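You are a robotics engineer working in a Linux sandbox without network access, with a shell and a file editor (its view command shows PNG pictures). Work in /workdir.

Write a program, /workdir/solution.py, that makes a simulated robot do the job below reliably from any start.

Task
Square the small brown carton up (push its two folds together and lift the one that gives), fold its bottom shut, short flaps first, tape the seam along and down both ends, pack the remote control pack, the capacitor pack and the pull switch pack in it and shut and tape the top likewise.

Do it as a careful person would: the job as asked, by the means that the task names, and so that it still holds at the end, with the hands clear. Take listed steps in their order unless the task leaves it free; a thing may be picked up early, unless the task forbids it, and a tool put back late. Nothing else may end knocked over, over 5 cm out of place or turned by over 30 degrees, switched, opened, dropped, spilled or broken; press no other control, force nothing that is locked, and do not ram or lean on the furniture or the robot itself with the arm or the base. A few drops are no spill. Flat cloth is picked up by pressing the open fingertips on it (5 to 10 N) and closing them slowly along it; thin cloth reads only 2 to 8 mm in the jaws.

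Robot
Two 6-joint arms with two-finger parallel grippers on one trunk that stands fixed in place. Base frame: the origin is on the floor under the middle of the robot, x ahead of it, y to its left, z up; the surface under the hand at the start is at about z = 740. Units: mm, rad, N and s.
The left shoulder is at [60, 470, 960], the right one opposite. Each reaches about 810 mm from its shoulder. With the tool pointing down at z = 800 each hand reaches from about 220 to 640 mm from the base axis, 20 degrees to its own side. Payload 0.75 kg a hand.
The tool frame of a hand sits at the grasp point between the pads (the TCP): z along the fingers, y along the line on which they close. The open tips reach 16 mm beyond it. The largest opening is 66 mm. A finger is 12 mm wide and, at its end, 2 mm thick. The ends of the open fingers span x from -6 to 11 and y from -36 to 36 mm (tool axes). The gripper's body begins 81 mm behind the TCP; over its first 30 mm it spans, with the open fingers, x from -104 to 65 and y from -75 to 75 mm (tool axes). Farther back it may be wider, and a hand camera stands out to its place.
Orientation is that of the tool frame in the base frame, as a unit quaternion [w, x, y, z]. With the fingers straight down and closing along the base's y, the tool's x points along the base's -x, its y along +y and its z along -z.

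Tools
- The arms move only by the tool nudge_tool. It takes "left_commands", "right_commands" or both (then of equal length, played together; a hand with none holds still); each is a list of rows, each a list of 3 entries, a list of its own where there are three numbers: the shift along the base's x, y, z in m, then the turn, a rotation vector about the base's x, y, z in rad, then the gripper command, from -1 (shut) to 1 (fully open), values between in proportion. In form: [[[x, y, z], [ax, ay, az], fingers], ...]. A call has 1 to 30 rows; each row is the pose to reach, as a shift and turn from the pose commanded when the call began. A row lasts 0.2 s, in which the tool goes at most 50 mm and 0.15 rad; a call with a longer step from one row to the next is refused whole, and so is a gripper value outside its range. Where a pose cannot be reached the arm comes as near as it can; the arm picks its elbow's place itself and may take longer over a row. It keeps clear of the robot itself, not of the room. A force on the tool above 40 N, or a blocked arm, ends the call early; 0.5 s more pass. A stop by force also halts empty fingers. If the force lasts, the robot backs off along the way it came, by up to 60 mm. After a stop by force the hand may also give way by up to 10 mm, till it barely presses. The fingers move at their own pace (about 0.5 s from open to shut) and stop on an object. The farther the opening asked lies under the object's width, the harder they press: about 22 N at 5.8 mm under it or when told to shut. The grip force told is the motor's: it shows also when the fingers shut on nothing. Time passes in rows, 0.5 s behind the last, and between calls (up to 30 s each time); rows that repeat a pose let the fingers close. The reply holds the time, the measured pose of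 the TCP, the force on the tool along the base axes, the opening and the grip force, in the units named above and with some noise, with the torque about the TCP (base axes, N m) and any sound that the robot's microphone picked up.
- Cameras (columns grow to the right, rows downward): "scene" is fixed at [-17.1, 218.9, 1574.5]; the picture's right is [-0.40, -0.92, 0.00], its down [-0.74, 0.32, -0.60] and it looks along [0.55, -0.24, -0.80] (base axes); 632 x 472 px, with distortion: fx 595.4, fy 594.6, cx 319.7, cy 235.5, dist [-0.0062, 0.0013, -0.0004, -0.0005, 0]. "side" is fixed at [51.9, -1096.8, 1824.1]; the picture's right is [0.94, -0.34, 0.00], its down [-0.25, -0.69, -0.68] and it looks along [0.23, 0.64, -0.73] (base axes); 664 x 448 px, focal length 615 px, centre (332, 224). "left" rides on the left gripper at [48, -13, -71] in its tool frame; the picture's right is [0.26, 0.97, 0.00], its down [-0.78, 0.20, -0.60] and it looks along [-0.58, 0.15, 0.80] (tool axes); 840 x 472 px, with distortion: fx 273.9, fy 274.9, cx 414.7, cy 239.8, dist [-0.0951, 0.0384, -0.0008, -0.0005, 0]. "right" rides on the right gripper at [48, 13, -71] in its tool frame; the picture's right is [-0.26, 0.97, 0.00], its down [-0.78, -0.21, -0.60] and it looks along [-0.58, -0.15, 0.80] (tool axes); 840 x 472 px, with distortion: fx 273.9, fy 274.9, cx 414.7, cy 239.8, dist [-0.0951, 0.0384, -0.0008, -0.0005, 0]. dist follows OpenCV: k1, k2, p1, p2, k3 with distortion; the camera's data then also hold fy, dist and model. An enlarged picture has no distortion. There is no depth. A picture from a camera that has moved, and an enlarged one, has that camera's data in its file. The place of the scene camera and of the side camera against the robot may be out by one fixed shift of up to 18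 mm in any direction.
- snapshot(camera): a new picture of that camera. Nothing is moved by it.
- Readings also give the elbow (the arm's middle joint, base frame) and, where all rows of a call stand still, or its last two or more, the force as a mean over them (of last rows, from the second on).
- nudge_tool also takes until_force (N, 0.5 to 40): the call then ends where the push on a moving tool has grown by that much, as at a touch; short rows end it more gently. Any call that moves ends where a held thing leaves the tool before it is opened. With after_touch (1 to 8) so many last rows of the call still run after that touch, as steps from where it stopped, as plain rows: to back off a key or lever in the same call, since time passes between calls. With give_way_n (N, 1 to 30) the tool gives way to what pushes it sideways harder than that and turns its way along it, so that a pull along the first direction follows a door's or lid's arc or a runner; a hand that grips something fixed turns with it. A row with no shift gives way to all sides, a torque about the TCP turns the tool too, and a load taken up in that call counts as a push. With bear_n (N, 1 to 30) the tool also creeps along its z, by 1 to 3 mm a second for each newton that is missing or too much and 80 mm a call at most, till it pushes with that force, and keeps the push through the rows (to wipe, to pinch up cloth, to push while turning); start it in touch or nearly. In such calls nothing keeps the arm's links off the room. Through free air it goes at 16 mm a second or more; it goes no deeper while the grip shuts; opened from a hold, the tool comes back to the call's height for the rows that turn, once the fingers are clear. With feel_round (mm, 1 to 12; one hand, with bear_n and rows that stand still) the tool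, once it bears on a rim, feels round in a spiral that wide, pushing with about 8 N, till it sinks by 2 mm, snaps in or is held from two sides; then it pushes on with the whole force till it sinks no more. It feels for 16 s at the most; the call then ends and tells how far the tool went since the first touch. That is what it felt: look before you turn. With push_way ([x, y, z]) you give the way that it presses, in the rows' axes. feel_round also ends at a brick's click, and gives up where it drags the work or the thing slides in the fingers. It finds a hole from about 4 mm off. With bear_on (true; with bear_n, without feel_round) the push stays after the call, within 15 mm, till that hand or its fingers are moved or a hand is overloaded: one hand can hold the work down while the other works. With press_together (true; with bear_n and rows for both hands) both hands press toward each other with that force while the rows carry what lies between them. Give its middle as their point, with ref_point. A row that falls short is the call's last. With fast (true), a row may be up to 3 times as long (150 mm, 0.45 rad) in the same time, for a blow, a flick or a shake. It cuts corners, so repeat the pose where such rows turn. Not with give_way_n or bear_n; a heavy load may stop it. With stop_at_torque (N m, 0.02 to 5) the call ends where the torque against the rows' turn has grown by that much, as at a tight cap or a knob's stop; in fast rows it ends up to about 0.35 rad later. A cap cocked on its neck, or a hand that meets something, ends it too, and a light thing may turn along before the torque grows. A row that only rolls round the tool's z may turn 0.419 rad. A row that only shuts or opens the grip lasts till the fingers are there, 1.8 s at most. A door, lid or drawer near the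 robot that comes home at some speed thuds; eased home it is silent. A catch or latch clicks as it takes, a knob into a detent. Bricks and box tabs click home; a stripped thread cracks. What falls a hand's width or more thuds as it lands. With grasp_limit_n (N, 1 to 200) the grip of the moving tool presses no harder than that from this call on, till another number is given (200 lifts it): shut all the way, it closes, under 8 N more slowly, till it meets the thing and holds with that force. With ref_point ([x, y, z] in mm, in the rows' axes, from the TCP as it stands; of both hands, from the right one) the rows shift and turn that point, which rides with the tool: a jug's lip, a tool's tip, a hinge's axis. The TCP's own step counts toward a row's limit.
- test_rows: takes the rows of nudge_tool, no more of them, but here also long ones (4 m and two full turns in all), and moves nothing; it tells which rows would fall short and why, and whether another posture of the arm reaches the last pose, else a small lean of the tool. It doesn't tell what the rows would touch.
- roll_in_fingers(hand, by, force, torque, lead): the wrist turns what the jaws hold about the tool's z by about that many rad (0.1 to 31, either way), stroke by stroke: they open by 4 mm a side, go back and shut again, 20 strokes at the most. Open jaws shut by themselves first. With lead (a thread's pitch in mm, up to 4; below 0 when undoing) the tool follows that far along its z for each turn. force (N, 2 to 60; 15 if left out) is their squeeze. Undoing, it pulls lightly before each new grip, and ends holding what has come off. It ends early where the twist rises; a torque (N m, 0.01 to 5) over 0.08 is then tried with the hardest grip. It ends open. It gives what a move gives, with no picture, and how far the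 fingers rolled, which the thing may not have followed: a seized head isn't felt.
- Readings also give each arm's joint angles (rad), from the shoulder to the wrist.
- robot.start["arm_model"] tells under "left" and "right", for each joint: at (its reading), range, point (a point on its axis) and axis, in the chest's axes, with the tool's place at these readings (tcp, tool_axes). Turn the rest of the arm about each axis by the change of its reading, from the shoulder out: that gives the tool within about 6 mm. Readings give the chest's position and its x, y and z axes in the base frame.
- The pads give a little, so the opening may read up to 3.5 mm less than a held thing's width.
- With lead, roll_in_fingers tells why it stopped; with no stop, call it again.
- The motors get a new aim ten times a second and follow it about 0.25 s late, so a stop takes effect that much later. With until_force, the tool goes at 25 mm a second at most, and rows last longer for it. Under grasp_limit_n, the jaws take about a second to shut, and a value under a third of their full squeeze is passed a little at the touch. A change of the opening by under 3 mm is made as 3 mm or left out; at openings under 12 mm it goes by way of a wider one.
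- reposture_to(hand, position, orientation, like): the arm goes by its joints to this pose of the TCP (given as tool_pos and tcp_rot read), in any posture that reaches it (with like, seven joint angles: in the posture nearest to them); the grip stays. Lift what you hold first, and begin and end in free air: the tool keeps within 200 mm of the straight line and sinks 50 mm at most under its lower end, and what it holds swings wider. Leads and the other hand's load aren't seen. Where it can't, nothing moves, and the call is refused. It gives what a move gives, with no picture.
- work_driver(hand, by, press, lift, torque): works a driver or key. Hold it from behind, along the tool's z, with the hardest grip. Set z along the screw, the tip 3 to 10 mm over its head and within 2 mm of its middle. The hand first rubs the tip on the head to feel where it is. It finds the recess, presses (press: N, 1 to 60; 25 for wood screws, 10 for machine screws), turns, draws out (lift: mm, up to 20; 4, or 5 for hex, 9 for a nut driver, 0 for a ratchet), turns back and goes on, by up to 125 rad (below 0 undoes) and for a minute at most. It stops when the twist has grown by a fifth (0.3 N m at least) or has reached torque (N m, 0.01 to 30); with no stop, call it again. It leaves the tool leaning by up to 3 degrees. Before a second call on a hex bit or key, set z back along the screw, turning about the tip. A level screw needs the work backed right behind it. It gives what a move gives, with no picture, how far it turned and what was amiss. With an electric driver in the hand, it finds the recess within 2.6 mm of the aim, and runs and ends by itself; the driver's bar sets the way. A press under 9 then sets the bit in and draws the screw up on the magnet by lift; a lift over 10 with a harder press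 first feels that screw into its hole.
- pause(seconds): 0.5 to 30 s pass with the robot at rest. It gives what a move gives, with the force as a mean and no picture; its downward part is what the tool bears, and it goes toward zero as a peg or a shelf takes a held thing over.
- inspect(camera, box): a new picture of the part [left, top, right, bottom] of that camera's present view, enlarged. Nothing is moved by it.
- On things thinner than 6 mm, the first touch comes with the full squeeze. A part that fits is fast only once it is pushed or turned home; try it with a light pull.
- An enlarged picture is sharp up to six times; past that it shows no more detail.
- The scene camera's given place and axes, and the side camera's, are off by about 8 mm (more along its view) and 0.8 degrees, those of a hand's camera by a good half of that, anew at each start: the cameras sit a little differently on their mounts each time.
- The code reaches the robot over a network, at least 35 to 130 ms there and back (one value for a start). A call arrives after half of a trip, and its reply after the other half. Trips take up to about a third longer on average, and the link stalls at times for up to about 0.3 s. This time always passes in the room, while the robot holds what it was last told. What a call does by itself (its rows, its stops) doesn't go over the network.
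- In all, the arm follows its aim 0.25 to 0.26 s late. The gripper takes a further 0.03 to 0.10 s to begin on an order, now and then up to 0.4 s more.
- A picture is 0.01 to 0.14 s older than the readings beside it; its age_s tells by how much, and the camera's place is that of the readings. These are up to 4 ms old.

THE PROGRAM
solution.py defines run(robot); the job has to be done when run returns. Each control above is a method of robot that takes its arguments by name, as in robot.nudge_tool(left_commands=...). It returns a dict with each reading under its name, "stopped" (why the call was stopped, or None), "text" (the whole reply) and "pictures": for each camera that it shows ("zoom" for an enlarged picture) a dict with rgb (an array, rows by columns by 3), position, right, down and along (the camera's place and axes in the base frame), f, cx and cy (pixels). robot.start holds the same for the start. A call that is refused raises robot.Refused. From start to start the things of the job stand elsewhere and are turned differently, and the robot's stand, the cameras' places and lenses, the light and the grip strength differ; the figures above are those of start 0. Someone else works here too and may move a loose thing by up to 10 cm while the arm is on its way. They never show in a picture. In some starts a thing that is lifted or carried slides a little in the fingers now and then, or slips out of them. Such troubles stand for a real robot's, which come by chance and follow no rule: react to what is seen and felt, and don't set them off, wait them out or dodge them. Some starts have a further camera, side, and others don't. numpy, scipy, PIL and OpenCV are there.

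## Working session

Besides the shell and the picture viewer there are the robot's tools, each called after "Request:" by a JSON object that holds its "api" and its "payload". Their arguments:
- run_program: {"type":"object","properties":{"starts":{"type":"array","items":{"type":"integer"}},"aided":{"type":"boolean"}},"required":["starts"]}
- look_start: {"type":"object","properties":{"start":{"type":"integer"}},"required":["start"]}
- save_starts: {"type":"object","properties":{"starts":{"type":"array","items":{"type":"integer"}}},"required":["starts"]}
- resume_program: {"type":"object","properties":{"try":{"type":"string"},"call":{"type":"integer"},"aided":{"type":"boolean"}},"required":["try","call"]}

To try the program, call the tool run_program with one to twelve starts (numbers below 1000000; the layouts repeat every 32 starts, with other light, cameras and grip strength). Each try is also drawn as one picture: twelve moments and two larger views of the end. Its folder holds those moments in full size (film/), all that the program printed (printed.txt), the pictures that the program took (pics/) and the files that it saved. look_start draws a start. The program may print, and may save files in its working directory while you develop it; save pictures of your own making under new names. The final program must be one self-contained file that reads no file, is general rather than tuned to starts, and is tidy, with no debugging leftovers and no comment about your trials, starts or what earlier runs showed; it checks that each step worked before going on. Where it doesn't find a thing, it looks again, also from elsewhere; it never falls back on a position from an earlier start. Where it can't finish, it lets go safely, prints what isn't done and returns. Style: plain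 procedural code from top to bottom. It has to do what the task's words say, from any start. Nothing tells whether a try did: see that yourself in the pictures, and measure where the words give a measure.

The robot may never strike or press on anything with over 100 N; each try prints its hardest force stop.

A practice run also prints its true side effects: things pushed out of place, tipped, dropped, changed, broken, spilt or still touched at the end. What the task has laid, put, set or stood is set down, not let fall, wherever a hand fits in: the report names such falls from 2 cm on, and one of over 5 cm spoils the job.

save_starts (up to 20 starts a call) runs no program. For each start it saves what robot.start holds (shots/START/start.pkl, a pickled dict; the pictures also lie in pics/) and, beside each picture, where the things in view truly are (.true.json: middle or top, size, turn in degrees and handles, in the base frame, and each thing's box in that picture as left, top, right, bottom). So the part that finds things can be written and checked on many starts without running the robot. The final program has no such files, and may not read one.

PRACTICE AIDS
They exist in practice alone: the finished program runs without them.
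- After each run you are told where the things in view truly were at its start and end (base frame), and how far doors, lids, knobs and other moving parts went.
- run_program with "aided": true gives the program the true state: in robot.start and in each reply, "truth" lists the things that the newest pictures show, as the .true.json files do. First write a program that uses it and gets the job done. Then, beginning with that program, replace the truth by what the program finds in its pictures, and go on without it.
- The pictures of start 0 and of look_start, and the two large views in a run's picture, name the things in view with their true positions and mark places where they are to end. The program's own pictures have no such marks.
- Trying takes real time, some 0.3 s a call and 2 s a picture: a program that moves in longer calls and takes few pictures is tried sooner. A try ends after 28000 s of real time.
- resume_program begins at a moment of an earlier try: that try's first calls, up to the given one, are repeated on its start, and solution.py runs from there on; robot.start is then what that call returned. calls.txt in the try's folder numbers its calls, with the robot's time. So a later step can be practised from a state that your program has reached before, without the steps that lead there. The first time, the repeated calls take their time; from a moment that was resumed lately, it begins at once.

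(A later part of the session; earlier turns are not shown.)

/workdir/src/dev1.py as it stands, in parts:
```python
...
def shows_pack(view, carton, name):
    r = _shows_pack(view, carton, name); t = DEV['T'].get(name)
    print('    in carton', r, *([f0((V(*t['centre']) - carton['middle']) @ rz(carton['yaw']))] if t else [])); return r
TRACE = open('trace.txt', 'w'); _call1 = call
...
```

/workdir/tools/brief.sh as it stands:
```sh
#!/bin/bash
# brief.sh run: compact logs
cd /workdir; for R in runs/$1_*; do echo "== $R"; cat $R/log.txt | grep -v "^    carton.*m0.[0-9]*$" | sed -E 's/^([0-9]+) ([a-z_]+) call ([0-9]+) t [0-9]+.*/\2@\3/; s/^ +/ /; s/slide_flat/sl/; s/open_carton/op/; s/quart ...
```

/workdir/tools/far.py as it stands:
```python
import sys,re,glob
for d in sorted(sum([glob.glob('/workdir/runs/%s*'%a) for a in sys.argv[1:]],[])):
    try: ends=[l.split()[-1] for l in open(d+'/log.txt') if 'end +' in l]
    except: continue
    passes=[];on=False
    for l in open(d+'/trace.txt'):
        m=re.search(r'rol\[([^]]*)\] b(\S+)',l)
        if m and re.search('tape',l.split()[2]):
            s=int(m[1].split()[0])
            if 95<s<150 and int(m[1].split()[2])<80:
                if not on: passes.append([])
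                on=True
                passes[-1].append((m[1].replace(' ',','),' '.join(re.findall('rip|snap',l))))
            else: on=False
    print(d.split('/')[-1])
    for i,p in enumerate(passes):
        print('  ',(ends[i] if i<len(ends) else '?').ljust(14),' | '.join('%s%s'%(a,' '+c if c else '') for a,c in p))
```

```bash
cd /workdir; W=2200 tools/brief.sh 091 | sed -E 's/ gun [0-9]+ \[[^]]*\] off \[[^]]*\]//g; s/ in carton//g'; python3 tools/far.py 091
```

```text
== runs/091_start50
survey [382 -19 90] gauge [-7.3 0.8 -0.2] edge 231 [4 -1 0 0] [1 0 0 0] [-4 0 -17 0] [0 -1 -1 0] sl@38 op@53 q@75 drag@92 sh@109 lo@126 tk@141  tp@157  pb@185  seam 10  end + ....####......  end - ############.. lo@203 tk@218  tp@234  pb@262  seam 11  end + ....####......  end - ############.. lo@280 tk@295  tp@312  pb@339  seam 11  end + ....########..  end - ############.. lo@357 tk@372  tp@388  pb@416  seam 11  end + ....########..  end - ############.. lo@434 tk@449  tp@464  pb@492  seam 11  end + ############..  end - ############.. shove@510 q@519 q@536 drag@553 sp@571 drag@587 pack@604  True [19 -38 -30] pack@627 pack@637  True [53 25 -26] pack@661  True [-34 27 -28] drag@684 sh@702 lo@719 tk@735  tp@751  pb@778  seam 10  end + ....##########  end - ############## lo@796 tk@811  tp@826  pb@853  seam 11  end + ##############  end - ############## END call 873 t 1693 real 2040 

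== runs/091_start53
survey [389 52 82] gauge [3.0 2.4 0.0] edge 243 [-1 0 0 0] [2 3 0 0] [7 1 0 0] [3 1 0 0] sl@38 op@53 q@75 drag@92 sh@110 lo@127 tk@142  tp@159  pb@186  seam 11  end + ############..  end - ###########... shove@204 q@212 q@229 drag@246 sp@264 pack@280  True [22 -28 -30] pack@303  True [57 36 -26] pack@327  True [-33 39 -28] drag@349 sh@367 lo@384 tk@400  tp@416  pb@442  seam 10  end + ....##########  end - ############## shove@460 lo@468 tk@482  tp@499  While trying to tape the seam: the left arm cannot reach [611. 193. 891.] back_off@517 pb@522  seam 9  end + ...###########  end - ############## lo@540 tk@555  tp@570  pb@597  seam 9  end + ....##########  end - ############## lo@615 tk@630  tp@645  pb@672  seam 10  end + ...###########  end - ############## lo@690 tk@705  tp@721  pb@749  seam 10  end + ....##########  end - ############## lo@767 tk@782  tp@799  pb@825  seam 10  end + ...###########  end - ############## Stopped: could not tape the seam. Not done: shut and tape its top. back_off@843 END call 851 t 1684 real 2129 

== runs/091_start54
survey [384 31 107] gauge [-1.5 0.5 -0.2] edge 189 [2 1 1 0] [-1 1 -1 0] [2 -1 1 0] [0 0 -1 0] sl@38 op@53 q@75 drag@92 sh@110 lo@127 tk@142  tp@158  pb@187  seam 11  end + ###########...  end - ############.. shove@205 q@213 q@230 drag@247 sp@264 drag@280 pack@297  True [-20 -33 -30] pack@320  True [58 30 -26] pack@343  True [-34 33 -28] drag@365 sh@383 lo@400 tk@416  tp@432  pb@458  seam 10  end + ...###########  end - ############## lo@476 tk@491  tp@507  pb@532  seam 11  end + ##############  end - ############## END call 552 t 1074 real 1272 

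== runs/091_start74
survey [343 54 100] gauge [2.2 0.5 1.0] edge 195 [-5 0 0 0] [1 6 -1 0] [5 3 -1 0] [4 2 0 0] sl@38 op@53 q@75 drag@91 sh@108 lo@124 tk@139  tp@155  pb@182  seam 10  end + ..............  end - ############.. lo@200 tk@215  tp@231  pb@258  seam 11  end + ...########...  end - ############.. lo@276 tk@291  STOP 303 stopped in row 10 (left hand): the held thing left the tool; the commanded pose is now the measured  While trying to tape the seam: an arm was stopped: stopped in row 10 (left hand): the held thing left the tool; the commanded pose is now the measured one back_off@305  seam 11  end + ...#########..  end - ############.. lo@324 tk@339  tp@355  pb@383  seam 11  end + ...#########..  end - ############.. lo@401 tk@416  tp@432  pb@459  STOP 462 stopped in row 4 (left hand): the held thing left the tool; the commanded pose is now the measured o  462 heard: thud thud While trying to tape the seam: an arm was stopped: stopped in row 4 (left hand): the held thing left the tool; the commanded pose is now the measured one back_off@464  seam 11  end + ###########...  end - ############.. fetch_gun@483 While trying to put the tape gun back: the fingers missed the tape gun back_off@490 fetch_gun@504 fetch_gun@520  STOP 528 stopped in row 14 (left hand): the held thing left the tool; the commanded pose is now the measured  While trying to put the tape gun back: an arm was stopped: stopped in row 14 (left hand): the held thing left the tool; the commanded pose is now the measured one back_off@530 fetch_gun@553  STOP 558 stopped in row 5 (left hand): the force on the tool passed its limit at 47 N (the readings are from  While trying to put the tape gun back: an arm was stopped: stopped in row 5 (left hand): the force on the tool passed its limit at 47 N (the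 readings are from after the stop); the commanded pose is now the measured one back_off@560 fetch_gun@575 shove@598  carton [358 -8 89 91 86 89 79 90] m0.

== runs/091_start80
survey [350 65 90] gauge [4.4 -0.4 -0.0] edge 195 [0 -1 1 0] [0 1 -2 0] [1 -1 -2 0] [1 1 0 0] sl@38 op@52 op@73 q@92 drag@109 sh@126 lo@143 tk@158  tp@174  pb@201  seam 11  end + ###########...  end - ############.. shove@219 q@227 q@243 drag@260 sp@277 drag@293 pack@310  True [-32 -26 -30] pack@333  True [57 37 -26] pack@356  True [-36 40 -28] drag@378 sh@395 lo@412 tk@428  tp@444  pb@469  seam 11  end + ##############  end - ############## END call 489 t 956 real 1085 

== runs/091_start87
survey [402 -35 77] gauge [-0.6 1.8 0.2] edge 189 [-1 0 1 0] [1 1 0 0] [2 0 -1 0] [1 2 0 0] sl@42 op@57 q@79 drag@96 sh@113 lo@130  carton [324 5 37 90 -10 88 91 87] m0.79 | off [-2 0 0 0 -100 -4 0 -5] dz 0 tk@145  tp@161  pb@187  carton [321 9 37 90 -2 88 88 87] m0.60 | off [-1 1 0 0 -92 -4 -2 -4] dz 0 lo@202 tk@217  tp@233  pb@262  poor look [446 10 36 77 74 91 44 90] 0.16  poor look [343 -43 14 91 92 90 90 90] 0.14  poor look [355 -16 6 88 92 90 91 90] 0.24  poor look [442 117 62 78 80 89 79 90] 0.21 Stopped: the carton is not to be made out. Not done: shut and tape its bottom turn it over pack the three packs shut and tape its top. back_off@288 END call 296 t 593 real 708 

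091_start50
   ....####...... 102,7,69 | 108,6,69 | 120,7,61 | 125,8,58 | 130,8,53 | 135,8,32 | 127,8,32 | 127,9,20 snap rip | 127,7,13 | 127,6,4 | 126,9,8 | 126,9,10 snap
   ....####...... 103,-1,69 | 110,-2,70 | 120,-3,62 | 125,-4,58 | 130,-4,57 | 138,-2,34 | 127,-2,33 | 127,-4,22 | 127,-4,15 | 127,-6,4 | 126,-3,8 | 126,-5,11 snap
   ....########.. 103,14,67 | 108,14,70 | 122,16,61 | 127,15,53 | 135,16,31 | 127,16,28 | 128,15,17 | 127,12,8 | 129,12,0 snap rip | 125,15,7 | 126,15,7 snap
   ....########.. 100,9,69 | 106,8,70 | 119,8,63 | 125,6,58 | 127,8,54 | 133,7,35 | 128,8,31 | 127,6,19 snap rip | 127,7,12 rip | 127,6,3 | 126,9,4 | 126,10,7 snap
   ############.. 96,-6,68 | 103,-6,68 | 108,-6,68 | 127,1,44 rip | 134,-1,26 | 128,2,25 rip | 127,0,11 rip | 127,-2,4 | 127,-3,-3 | 125,-3,-2 | 126,-3,-2 snap
   ....########## 99,5,68 | 105,6,70 | 120,7,61 | 126,5,56 | 131,7,33 | 128,7,27 | 127,7,18 snap rip | 128,6,9 rip | 128,6,-1 snap rip | 125,10,3 rip | 125,11,5 snap
   ############## 100,-4,68 | 106,-3,68 | 121,-2,60 rip | 128,0,47 | 134,1,29 | 127,-1,25 | 127,-1,14 rip | 127,-2,10 | 127,-3,-1 snap rip | 126,1,-2 rip | 124,2,1 snap
091_start53
   ############.. 99,7,69 rip | 106,7,69 | 120,6,61 | 128,6,47 | 133,5,36 | 128,7,35 rip | 128,5,25 | 128,2,18 | 127,2,7 rip | 127,9,1 | 128,9,3 snap
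   ....########## 98,3,67 | 103,4,69 | 112,3,69 | 126,2,52 | 133,3,34 | 127,5,32 | 127,3,22 | 127,1,14 snap rip | 127,-1,4 | 124,1,5 snap rip
   ...########### 100,2,69 | 109,2,68 | 121,2,61 | 128,2,53 | 135,2,41
   ....########## 98,17,68 | 103,15,68 | 115,19,65 | 122,19,60 | 129,18,38 | 128,19,36 | 128,20,23 | 128,20,14 | 128,22,4 | 128,44,6 | 132,42,10 snap
   ...########### 96,12,69 | 102,12,69 | 109,12,68 | 122,11,60 | 129,12,38 | 128,13,34 | 128,9,27 | 129,13,12 snap rip | 128,16,4 | 128,41,5 | 132,41,7 snap
   ....########## 100,-3,69 | 107,-2,67 | 121,-4,61 | 128,-3,52 | 131,-4,34 | 127,0,32 | 127,-3,23 snap rip | 127,-3,15 rip | 127,-3,4 snap rip | 126,14,0 rip | 131,15,2 snap
   ...########### 101,8,68 | 110,9,69 | 123,9,58 | 127,7,51 | 134,7,33 | 128,10,30 | 127,7,19 snap rip | 127,5,12 | 127,4,2 rip | 125,5,3 snap rip
091_start54
   ###########... 104,-2,69 | 110,0,69 | 120,2,64 rip | 124,1,60 | 130,2,57 | 136,2,57 | 144,2,44 | 135,1,41 | 127,2,29 | 127,2,20 rip | 127,0,13 | 126,2,13 rip | 125,3,14 snap
   ...########### 103,1,70 | 109,-1,68 | 121,0,61 | 131,0,33 | 127,0,31 | 127,-1,23 snap rip | 127,-1,15 rip | 128,-1,4 snap rip | 126,1,7 | 125,2,8 snap
   ############## 100,-6,69 | 107,-6,70 | 123,-4,60 | 131,-6,34 | 127,-4,32 rip | 127,-7,20 | 127,-7,16 | 127,-8,4 rip | 126,-7,4 snap rip
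091_start74
   .............. 102,3,69 | 109,2,69 | 122,6,62 | 129,9,45 | 136,8,31 | 127,10,28 | 129,15,12 | 129,16,5 | 131,33,-14 | 129,43,4 | 134,42,7 snap
   ...########... 104,-3,69 | 117,-4,65 | 122,-5,60 | 127,-2,54 | 134,-4,33 | 128,1,30 | 128,1,18 snap rip | 128,0,8 rip | 127,-1,2 | 126,8,5 | 130,7,8 snap
   ...#########.. 104,5,69 | 113,5,68 | 121,5,63 | 129,13,53 | 134,13,53 | 142,12,36 | 133,14,33 | 128,16,19 | 129,21,7 | 130,30,-7 | 130,43,10 | 134,41,13 snap
   ...#########.. 104,-3,69 | 113,-4,67 | 120,-4,63 rip | 126,-2,55 | 134,-2,33 | 128,-2,31 rip | 128,-2,20 | 127,-2,13 rip | 127,-2,5 | 126,3,5 | 129,6,7 snap
   ###########... 102,4,69 | 108,4,68 | 127,2,47 | 134,2,28 | 127,5,28 | 128,6,13 | 128,21,-5 | 129,32,-20 | 129,40,-4 snap
   ........###### 101,-1,68 | 108,-1,68 | 124,-3,57 | 127,-1,48 | 134,0,27 | 127,0,30 rip | 127,1,18 | 128,3,6 rip | 129,4,-6 | 128,18,-3 snap rip
091_start80
   ###########... 104,-1,69 | 113,-2,67 | 121,-3,61 | 127,-2,53 | 133,-1,35 | 127,1,33 rip | 126,-3,22 | 126,-3,15 rip | 126,-4,7 | 125,-2,8 | 124,-3,9 snap
   ############## 103,-1,69 | 108,0,69 | 123,1,59 | 128,0,36 | 126,0,35 rip | 127,-3,27 | 126,-3,18 | 126,-4,7 rip | 126,-3,7 snap rip
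091_start87
   ?              96,1,67 rip rip | 104,1,69 | 119,4,63 | 121,2,62 | 128,3,37 | 127,2,35 | 128,1,27 | 128,0,16 | 127,-1,4 snap rip | 125,0,8 | 124,0,10 snap
```

```bash
cd /workdir
W=9000 tools/brief.sh 091 | grep -A1 start74 | sed -E 's/ gun [0-9]+ \[[^]]*\] off \[[^]]*\]//g; s/ in carton//g' | cut -c1900-; echo; grep -E "carton \[" runs/091_start87/log.txt | cut -c1-100; awk '$1>=202' runs/091_start87/trace.txt | sed -E 's/ pry.*aim\[[^]]*\]//; s/ w[0-9]+//g' | cut -c1-150 | sed -n '1,12p;24,52p'
```

```text
rton [358 -8 89 91 86 89 79 90] m0.74 | off [2 0 0 0 -4 -1 -11 0] dz 0 q@607 q@624 sp@641 drag@657 pack@674  True [-24 -25 -30] pack@696  STOP 705 stopped in row 5 (right hand): the held thing left the tool; the commanded pose is now the measured  While trying to pack the capacitor pack: an arm was stopped: stopped in row 5 (right hand): the held thing left the tool; the commanded pose is now the measured one back_off@707  False [-149 -259 -33]  False [-149 -259 -33] pack@726  True [59 35 -26] pack@749  True [-32 39 -28] drag@771 sh@789 lo@806 tk@822  tp@838  pb@863  seam 10  end + ........######  end - ############## lo@881 tk@896  tp@912  pb@938  seam 11  end + ##############  end - ############## END call 958 t 1734 real 2040 

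    carton [345 -18 90 2 0 1 1 -1] m0.94
    carton [350 -101 87 80 -1 -1 2 -1] m0.92
    carton [351 -100 87 88 -2 -2 1 1] m0.91
    carton [328 3 40 87 -1 -1 -2 -2] m0.82
    carton [329 6 40 87 1 83 -2 82] m0.87
    carton [324 5 37 90 -10 88 91 87] m0.79 | off [-2 0 0 0 -100 -4 0 -5] dz 0
    carton [321 9 37 90 -2 88 88 87] m0.60 | off [-1 1 0 0 -92 -4 -2 -4] dz 0
    carton [323 5 37 90 87 90 90 90] m0.79
203 414 fold_long_fl+15 l[328 251 1047] F[2 0 -1] c[323 8 37 90 90 92 90 92] z866
204 416 fold_long_fl+15 l[374 85 1029] F[-4 3 -1] c[323 8 37 90 90 92 90 92] z866
205 417 fold_long_fl+15 r[327 -253 1045] F[3 1 -1] c[323 8 37 90 90 92 90 92] z866
206 419 fold_long_fl+15 r[450 -41 1055] F[-6 -5 -2] c[323 8 37 90 90 92 90 92] z866
207 420 fold_long_fl+16 l[374 86 960] F[1 -1 3] r[450 -41 984] F[1 0 3] c[323 8 37 90 90 92 90 92] z866
208 421 fold_long_fl+17 r[449 -41 984] F[-7 -4 -1] c[323 8 37 90 90 92 90 92] z866
209 427 fold_long_fl+20 l[379 87 937] F[2 1 21] r[392 31 933] F[-1 -2 18] c[326 9 37 90 90 92 90 92] z869
210 430 fold_long_fl+21 r[366 32 939] F[6 8 5] c[324 7 37 90 90 92 90 92] z866
211 432 fold_long_fl+22 r[363 30 932] F[4 6 16] c[324 7 37 90 90 92 90 92] z866
212 434 fold_long_fl+24 l[365 153 1043] F[0 0 -4] c[323 7 37 90 90 92 90 92] z866
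218 443 take_gun+3 l[370 274 1027] F[5 -4 3] c[324 7 37 90 90 92 90 92] z866
220 445 take_gun+3 l[376 354 1012] F[5 0 0] c[324 7 37 90 90 92 90 92] z866
236 477 tape_near_en+6 l[194 -118 1056] F[1 -11 -2] c[324 6 37 90 90 92 90 92] z866 rol[-150 2 0] b46
237 478 tape_near_en+7 l[195 -119 1063] F[0 -1 -8] c[324 6 37 90 90 92 90 92] z866 rol[-149 -3 6] b46
238 479 tape_near_en+10 l[215 -105 1063] F[-2 -13 -2] r[363 29 932] F[6 5 16] c[324 6 37 90 90 92 90 92] z866 rol[-130 1 5] b46 rip
239 482 tape_near_en+12 l[226 -99 1120] F[-4 5 -6] r[363 29 932] F[5 5 14] c[324 5 37 90 90 92 90 92] z866 rol[-122 -5 61] b46 rip rip
240 484 tape_near_en+14 l[230 -95 1147] F[-1 11 -9] r[363 29 933] F[-2 -1 15] c[324 6 37 90 90 92 90 92] z866 rol[-114 -4 88] b46
241 486 tape_along+2 l[244 -78 1124] F[-1 -10 2] c[324 6 37 90 90 92 90 92] z866 rol[-117 4 64] b46
242 489 tape_along+3 r[456 -53 1025] F[2 1 -1] c[351 22 38 90 90 91 90 91] z866 rol[-118 4 64] b46
243 496 tape_along+4 l[436 65 1115] F[-6 5 -5] c[474 117 36 90 90 91 90 91] z866 rol[-119 3 64] b46
244 497 tape_along+4 l[459 83 1110] F[-7 4 -8] c[488 127 36 90 90 91 90 91] z866 rol[-120 -1 63] b46
245 501 tape_along+5 r[264 -75 912] F[0 1 2] c[489 127 36 90 90 91 90 91] z866 rol[-119 -1 63] b46
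246 507 tape_far_end+10 l[566 163 990] F[-8 3 8] c[509 142 34 90 90 90 90 90] z869 rol[-128 -5 72] b45
247 509 tape_far_end+13 l[574 168 990] F[0 0 4] c[516 146 34 91 90 90 90 90] z875 rol[-127 -6 73] b46
248 510 tape_far_end+13 l[577 169 989] F[-11 2 3] c[517 146 34 90 90 90 90 90] z876 rol[-126 -4 77] b46
249 511 tape_far_end+13 l[580 170 989] F[-11 2 3] c[518 148 34 90 90 90 90 90] z877 rol[-125 -4 77] b46
250 513 tape_far_end+13 l[582 170 989] F[-13 1 3] c[520 149 34 90 90 90 90 90] z877 rol[-126 -3 81] b46
251 514 tape_far_end+13 l[586 171 989] F[-10 0 2] c[523 150 33 91 90 90 90 90] z877 rol[-125 -3 81] b45
252 515 tape_far_end+13 l[596 186 981] F[-12 2 -1] c[513 155 28 90 90 90 90 90] z866 rol[-100 -21 69] b46
253 516 tape_far_end+13 l[600 188 982] F[-14 2 -1] c[513 155 28 90 90 90 90 90] z866 rol[-97 -18 69] b45
254 519 tape_far_end+16 l[606 190 964] F[-14 2 2] c[513 155 28 90 90 90 90 90] z866 rol[-94 -20 69] b45
255 520 tape_far_end+18 l[600 180 958] F[5 -1 1] r[266 -78 909] F[-3 -4 0] c[513 155 28 90 90 90 90 90] z866 rol[-105 -23 68] b45
256 521 tape_far_end+18 l[597 179 958] F[14 1 4] r[270 -76 913] F[-1 -3 0] c[512 156 28 91 90 90 90 90] z866 rol[-108 -23 68] b45
257 523 tape_far_end+18 l[597 179 959] F[8 3 14] r[271 -75 913] F[-3 -3 0] c[513 155 29 90 90 90 90 90] z866 rol[-108 -24 67] b44
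258 524 tape_far_end+18 l[598 176 959] F[-7 3 19] r[271 -75 913] F[-2 -2 -1] c[515 151 28 90 90 90 90 90] z866 rol[-108 -24 67] b45
259 528 tape_far_end+23 l[542 129 1019] F[6 -3 -5] r[272 -74 914] F[-1 0 1] c[521 166 34 90 90 90 90 90] z866 rol[-155 -25 30] b46 snap
260 530 run_tape+12 l[539 138 1135] F[-10 4 -9] c[554 193 39 90 90 90 90 90] z866 rol[-117 -13 85] b46
261 532 run_tape+13 r[269 -65 961] F[0 0 -3] c[554 193 39 90 90 90 90 90] z866 rol[-117 -13 85] b46
262 533 run_tape+14 l[521 194 1191] F[1 -1 -7] r[269 -115 1022] F[3 5 0] c[554 193 39 90 90 90 90 90] z866 rol[-94 43 141] b46
263 534 put_gun_back+11 l[517 195 1199] F[8 -2 -2] c[554 193 39 90 90 90 90 90] z866 rol[-97 44 149] b46
264 537 put_gun_back+12 l[386 251 1208] F[4 -4 0] c[554 193 39 90 90 90 90 90] z866 rol[-91 179 147] b46
```

View /workdir/runs/091_start87/film.png

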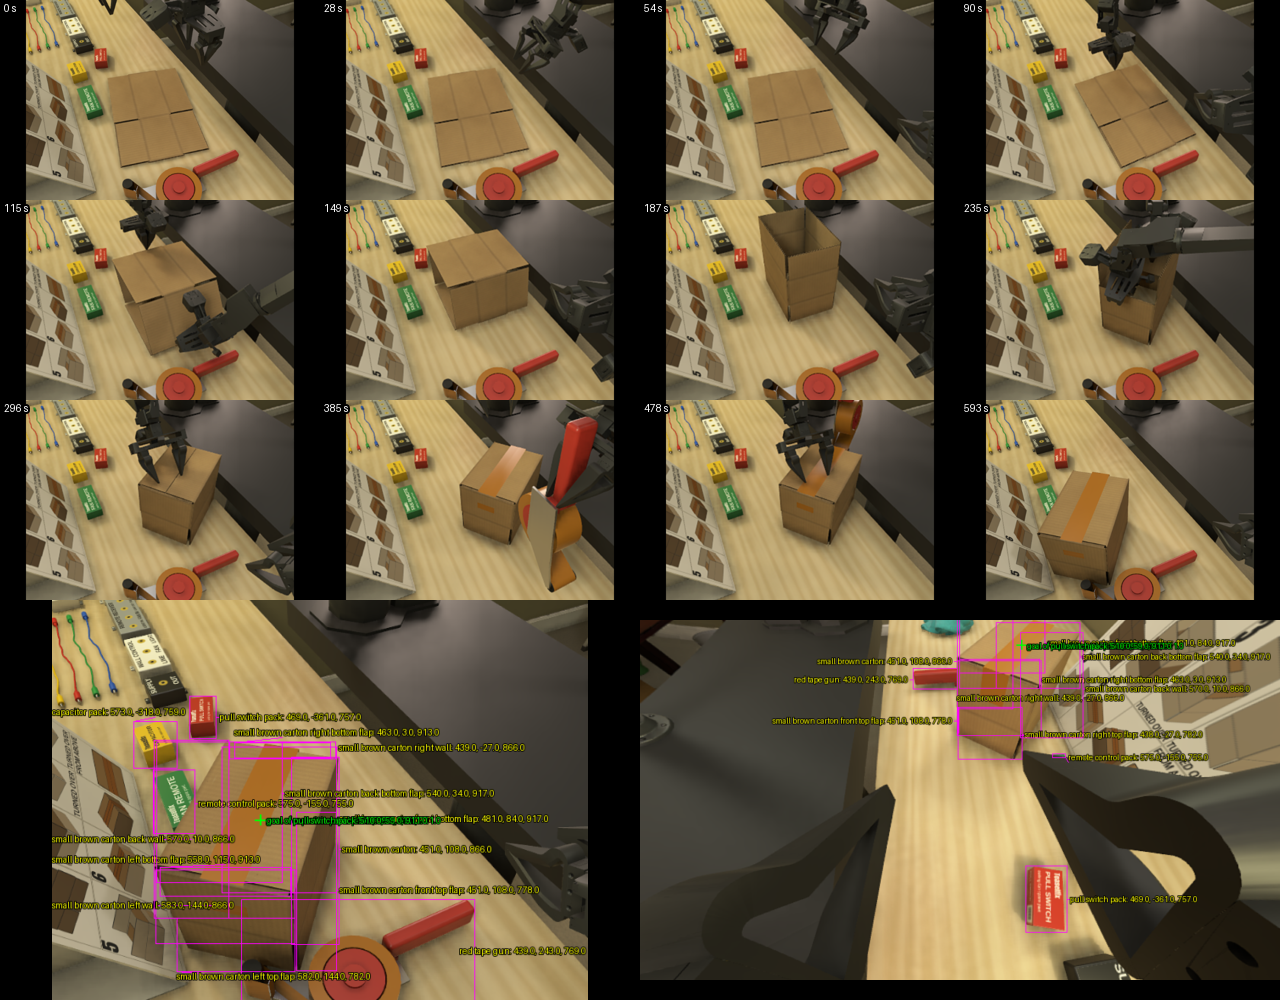

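```bash
cd /workdir; ls; wc -l src/*.py
```

```text
__pycache__
dev
pics
runs
shots
solution.py
src
src_079
start0
tools
view
   32 src/dev0.py
  114 src/dev1.py
  345 src/p1_base.py
  488 src/p2_vision.py
  391 src/p3_steps.py
  418 src/p4_tape.py
  143 src/p5_job.py
   20 src/x1.py
   19 src/x2.py
    6 src/x3.py
   68 src/x4.py
 2044 total
```

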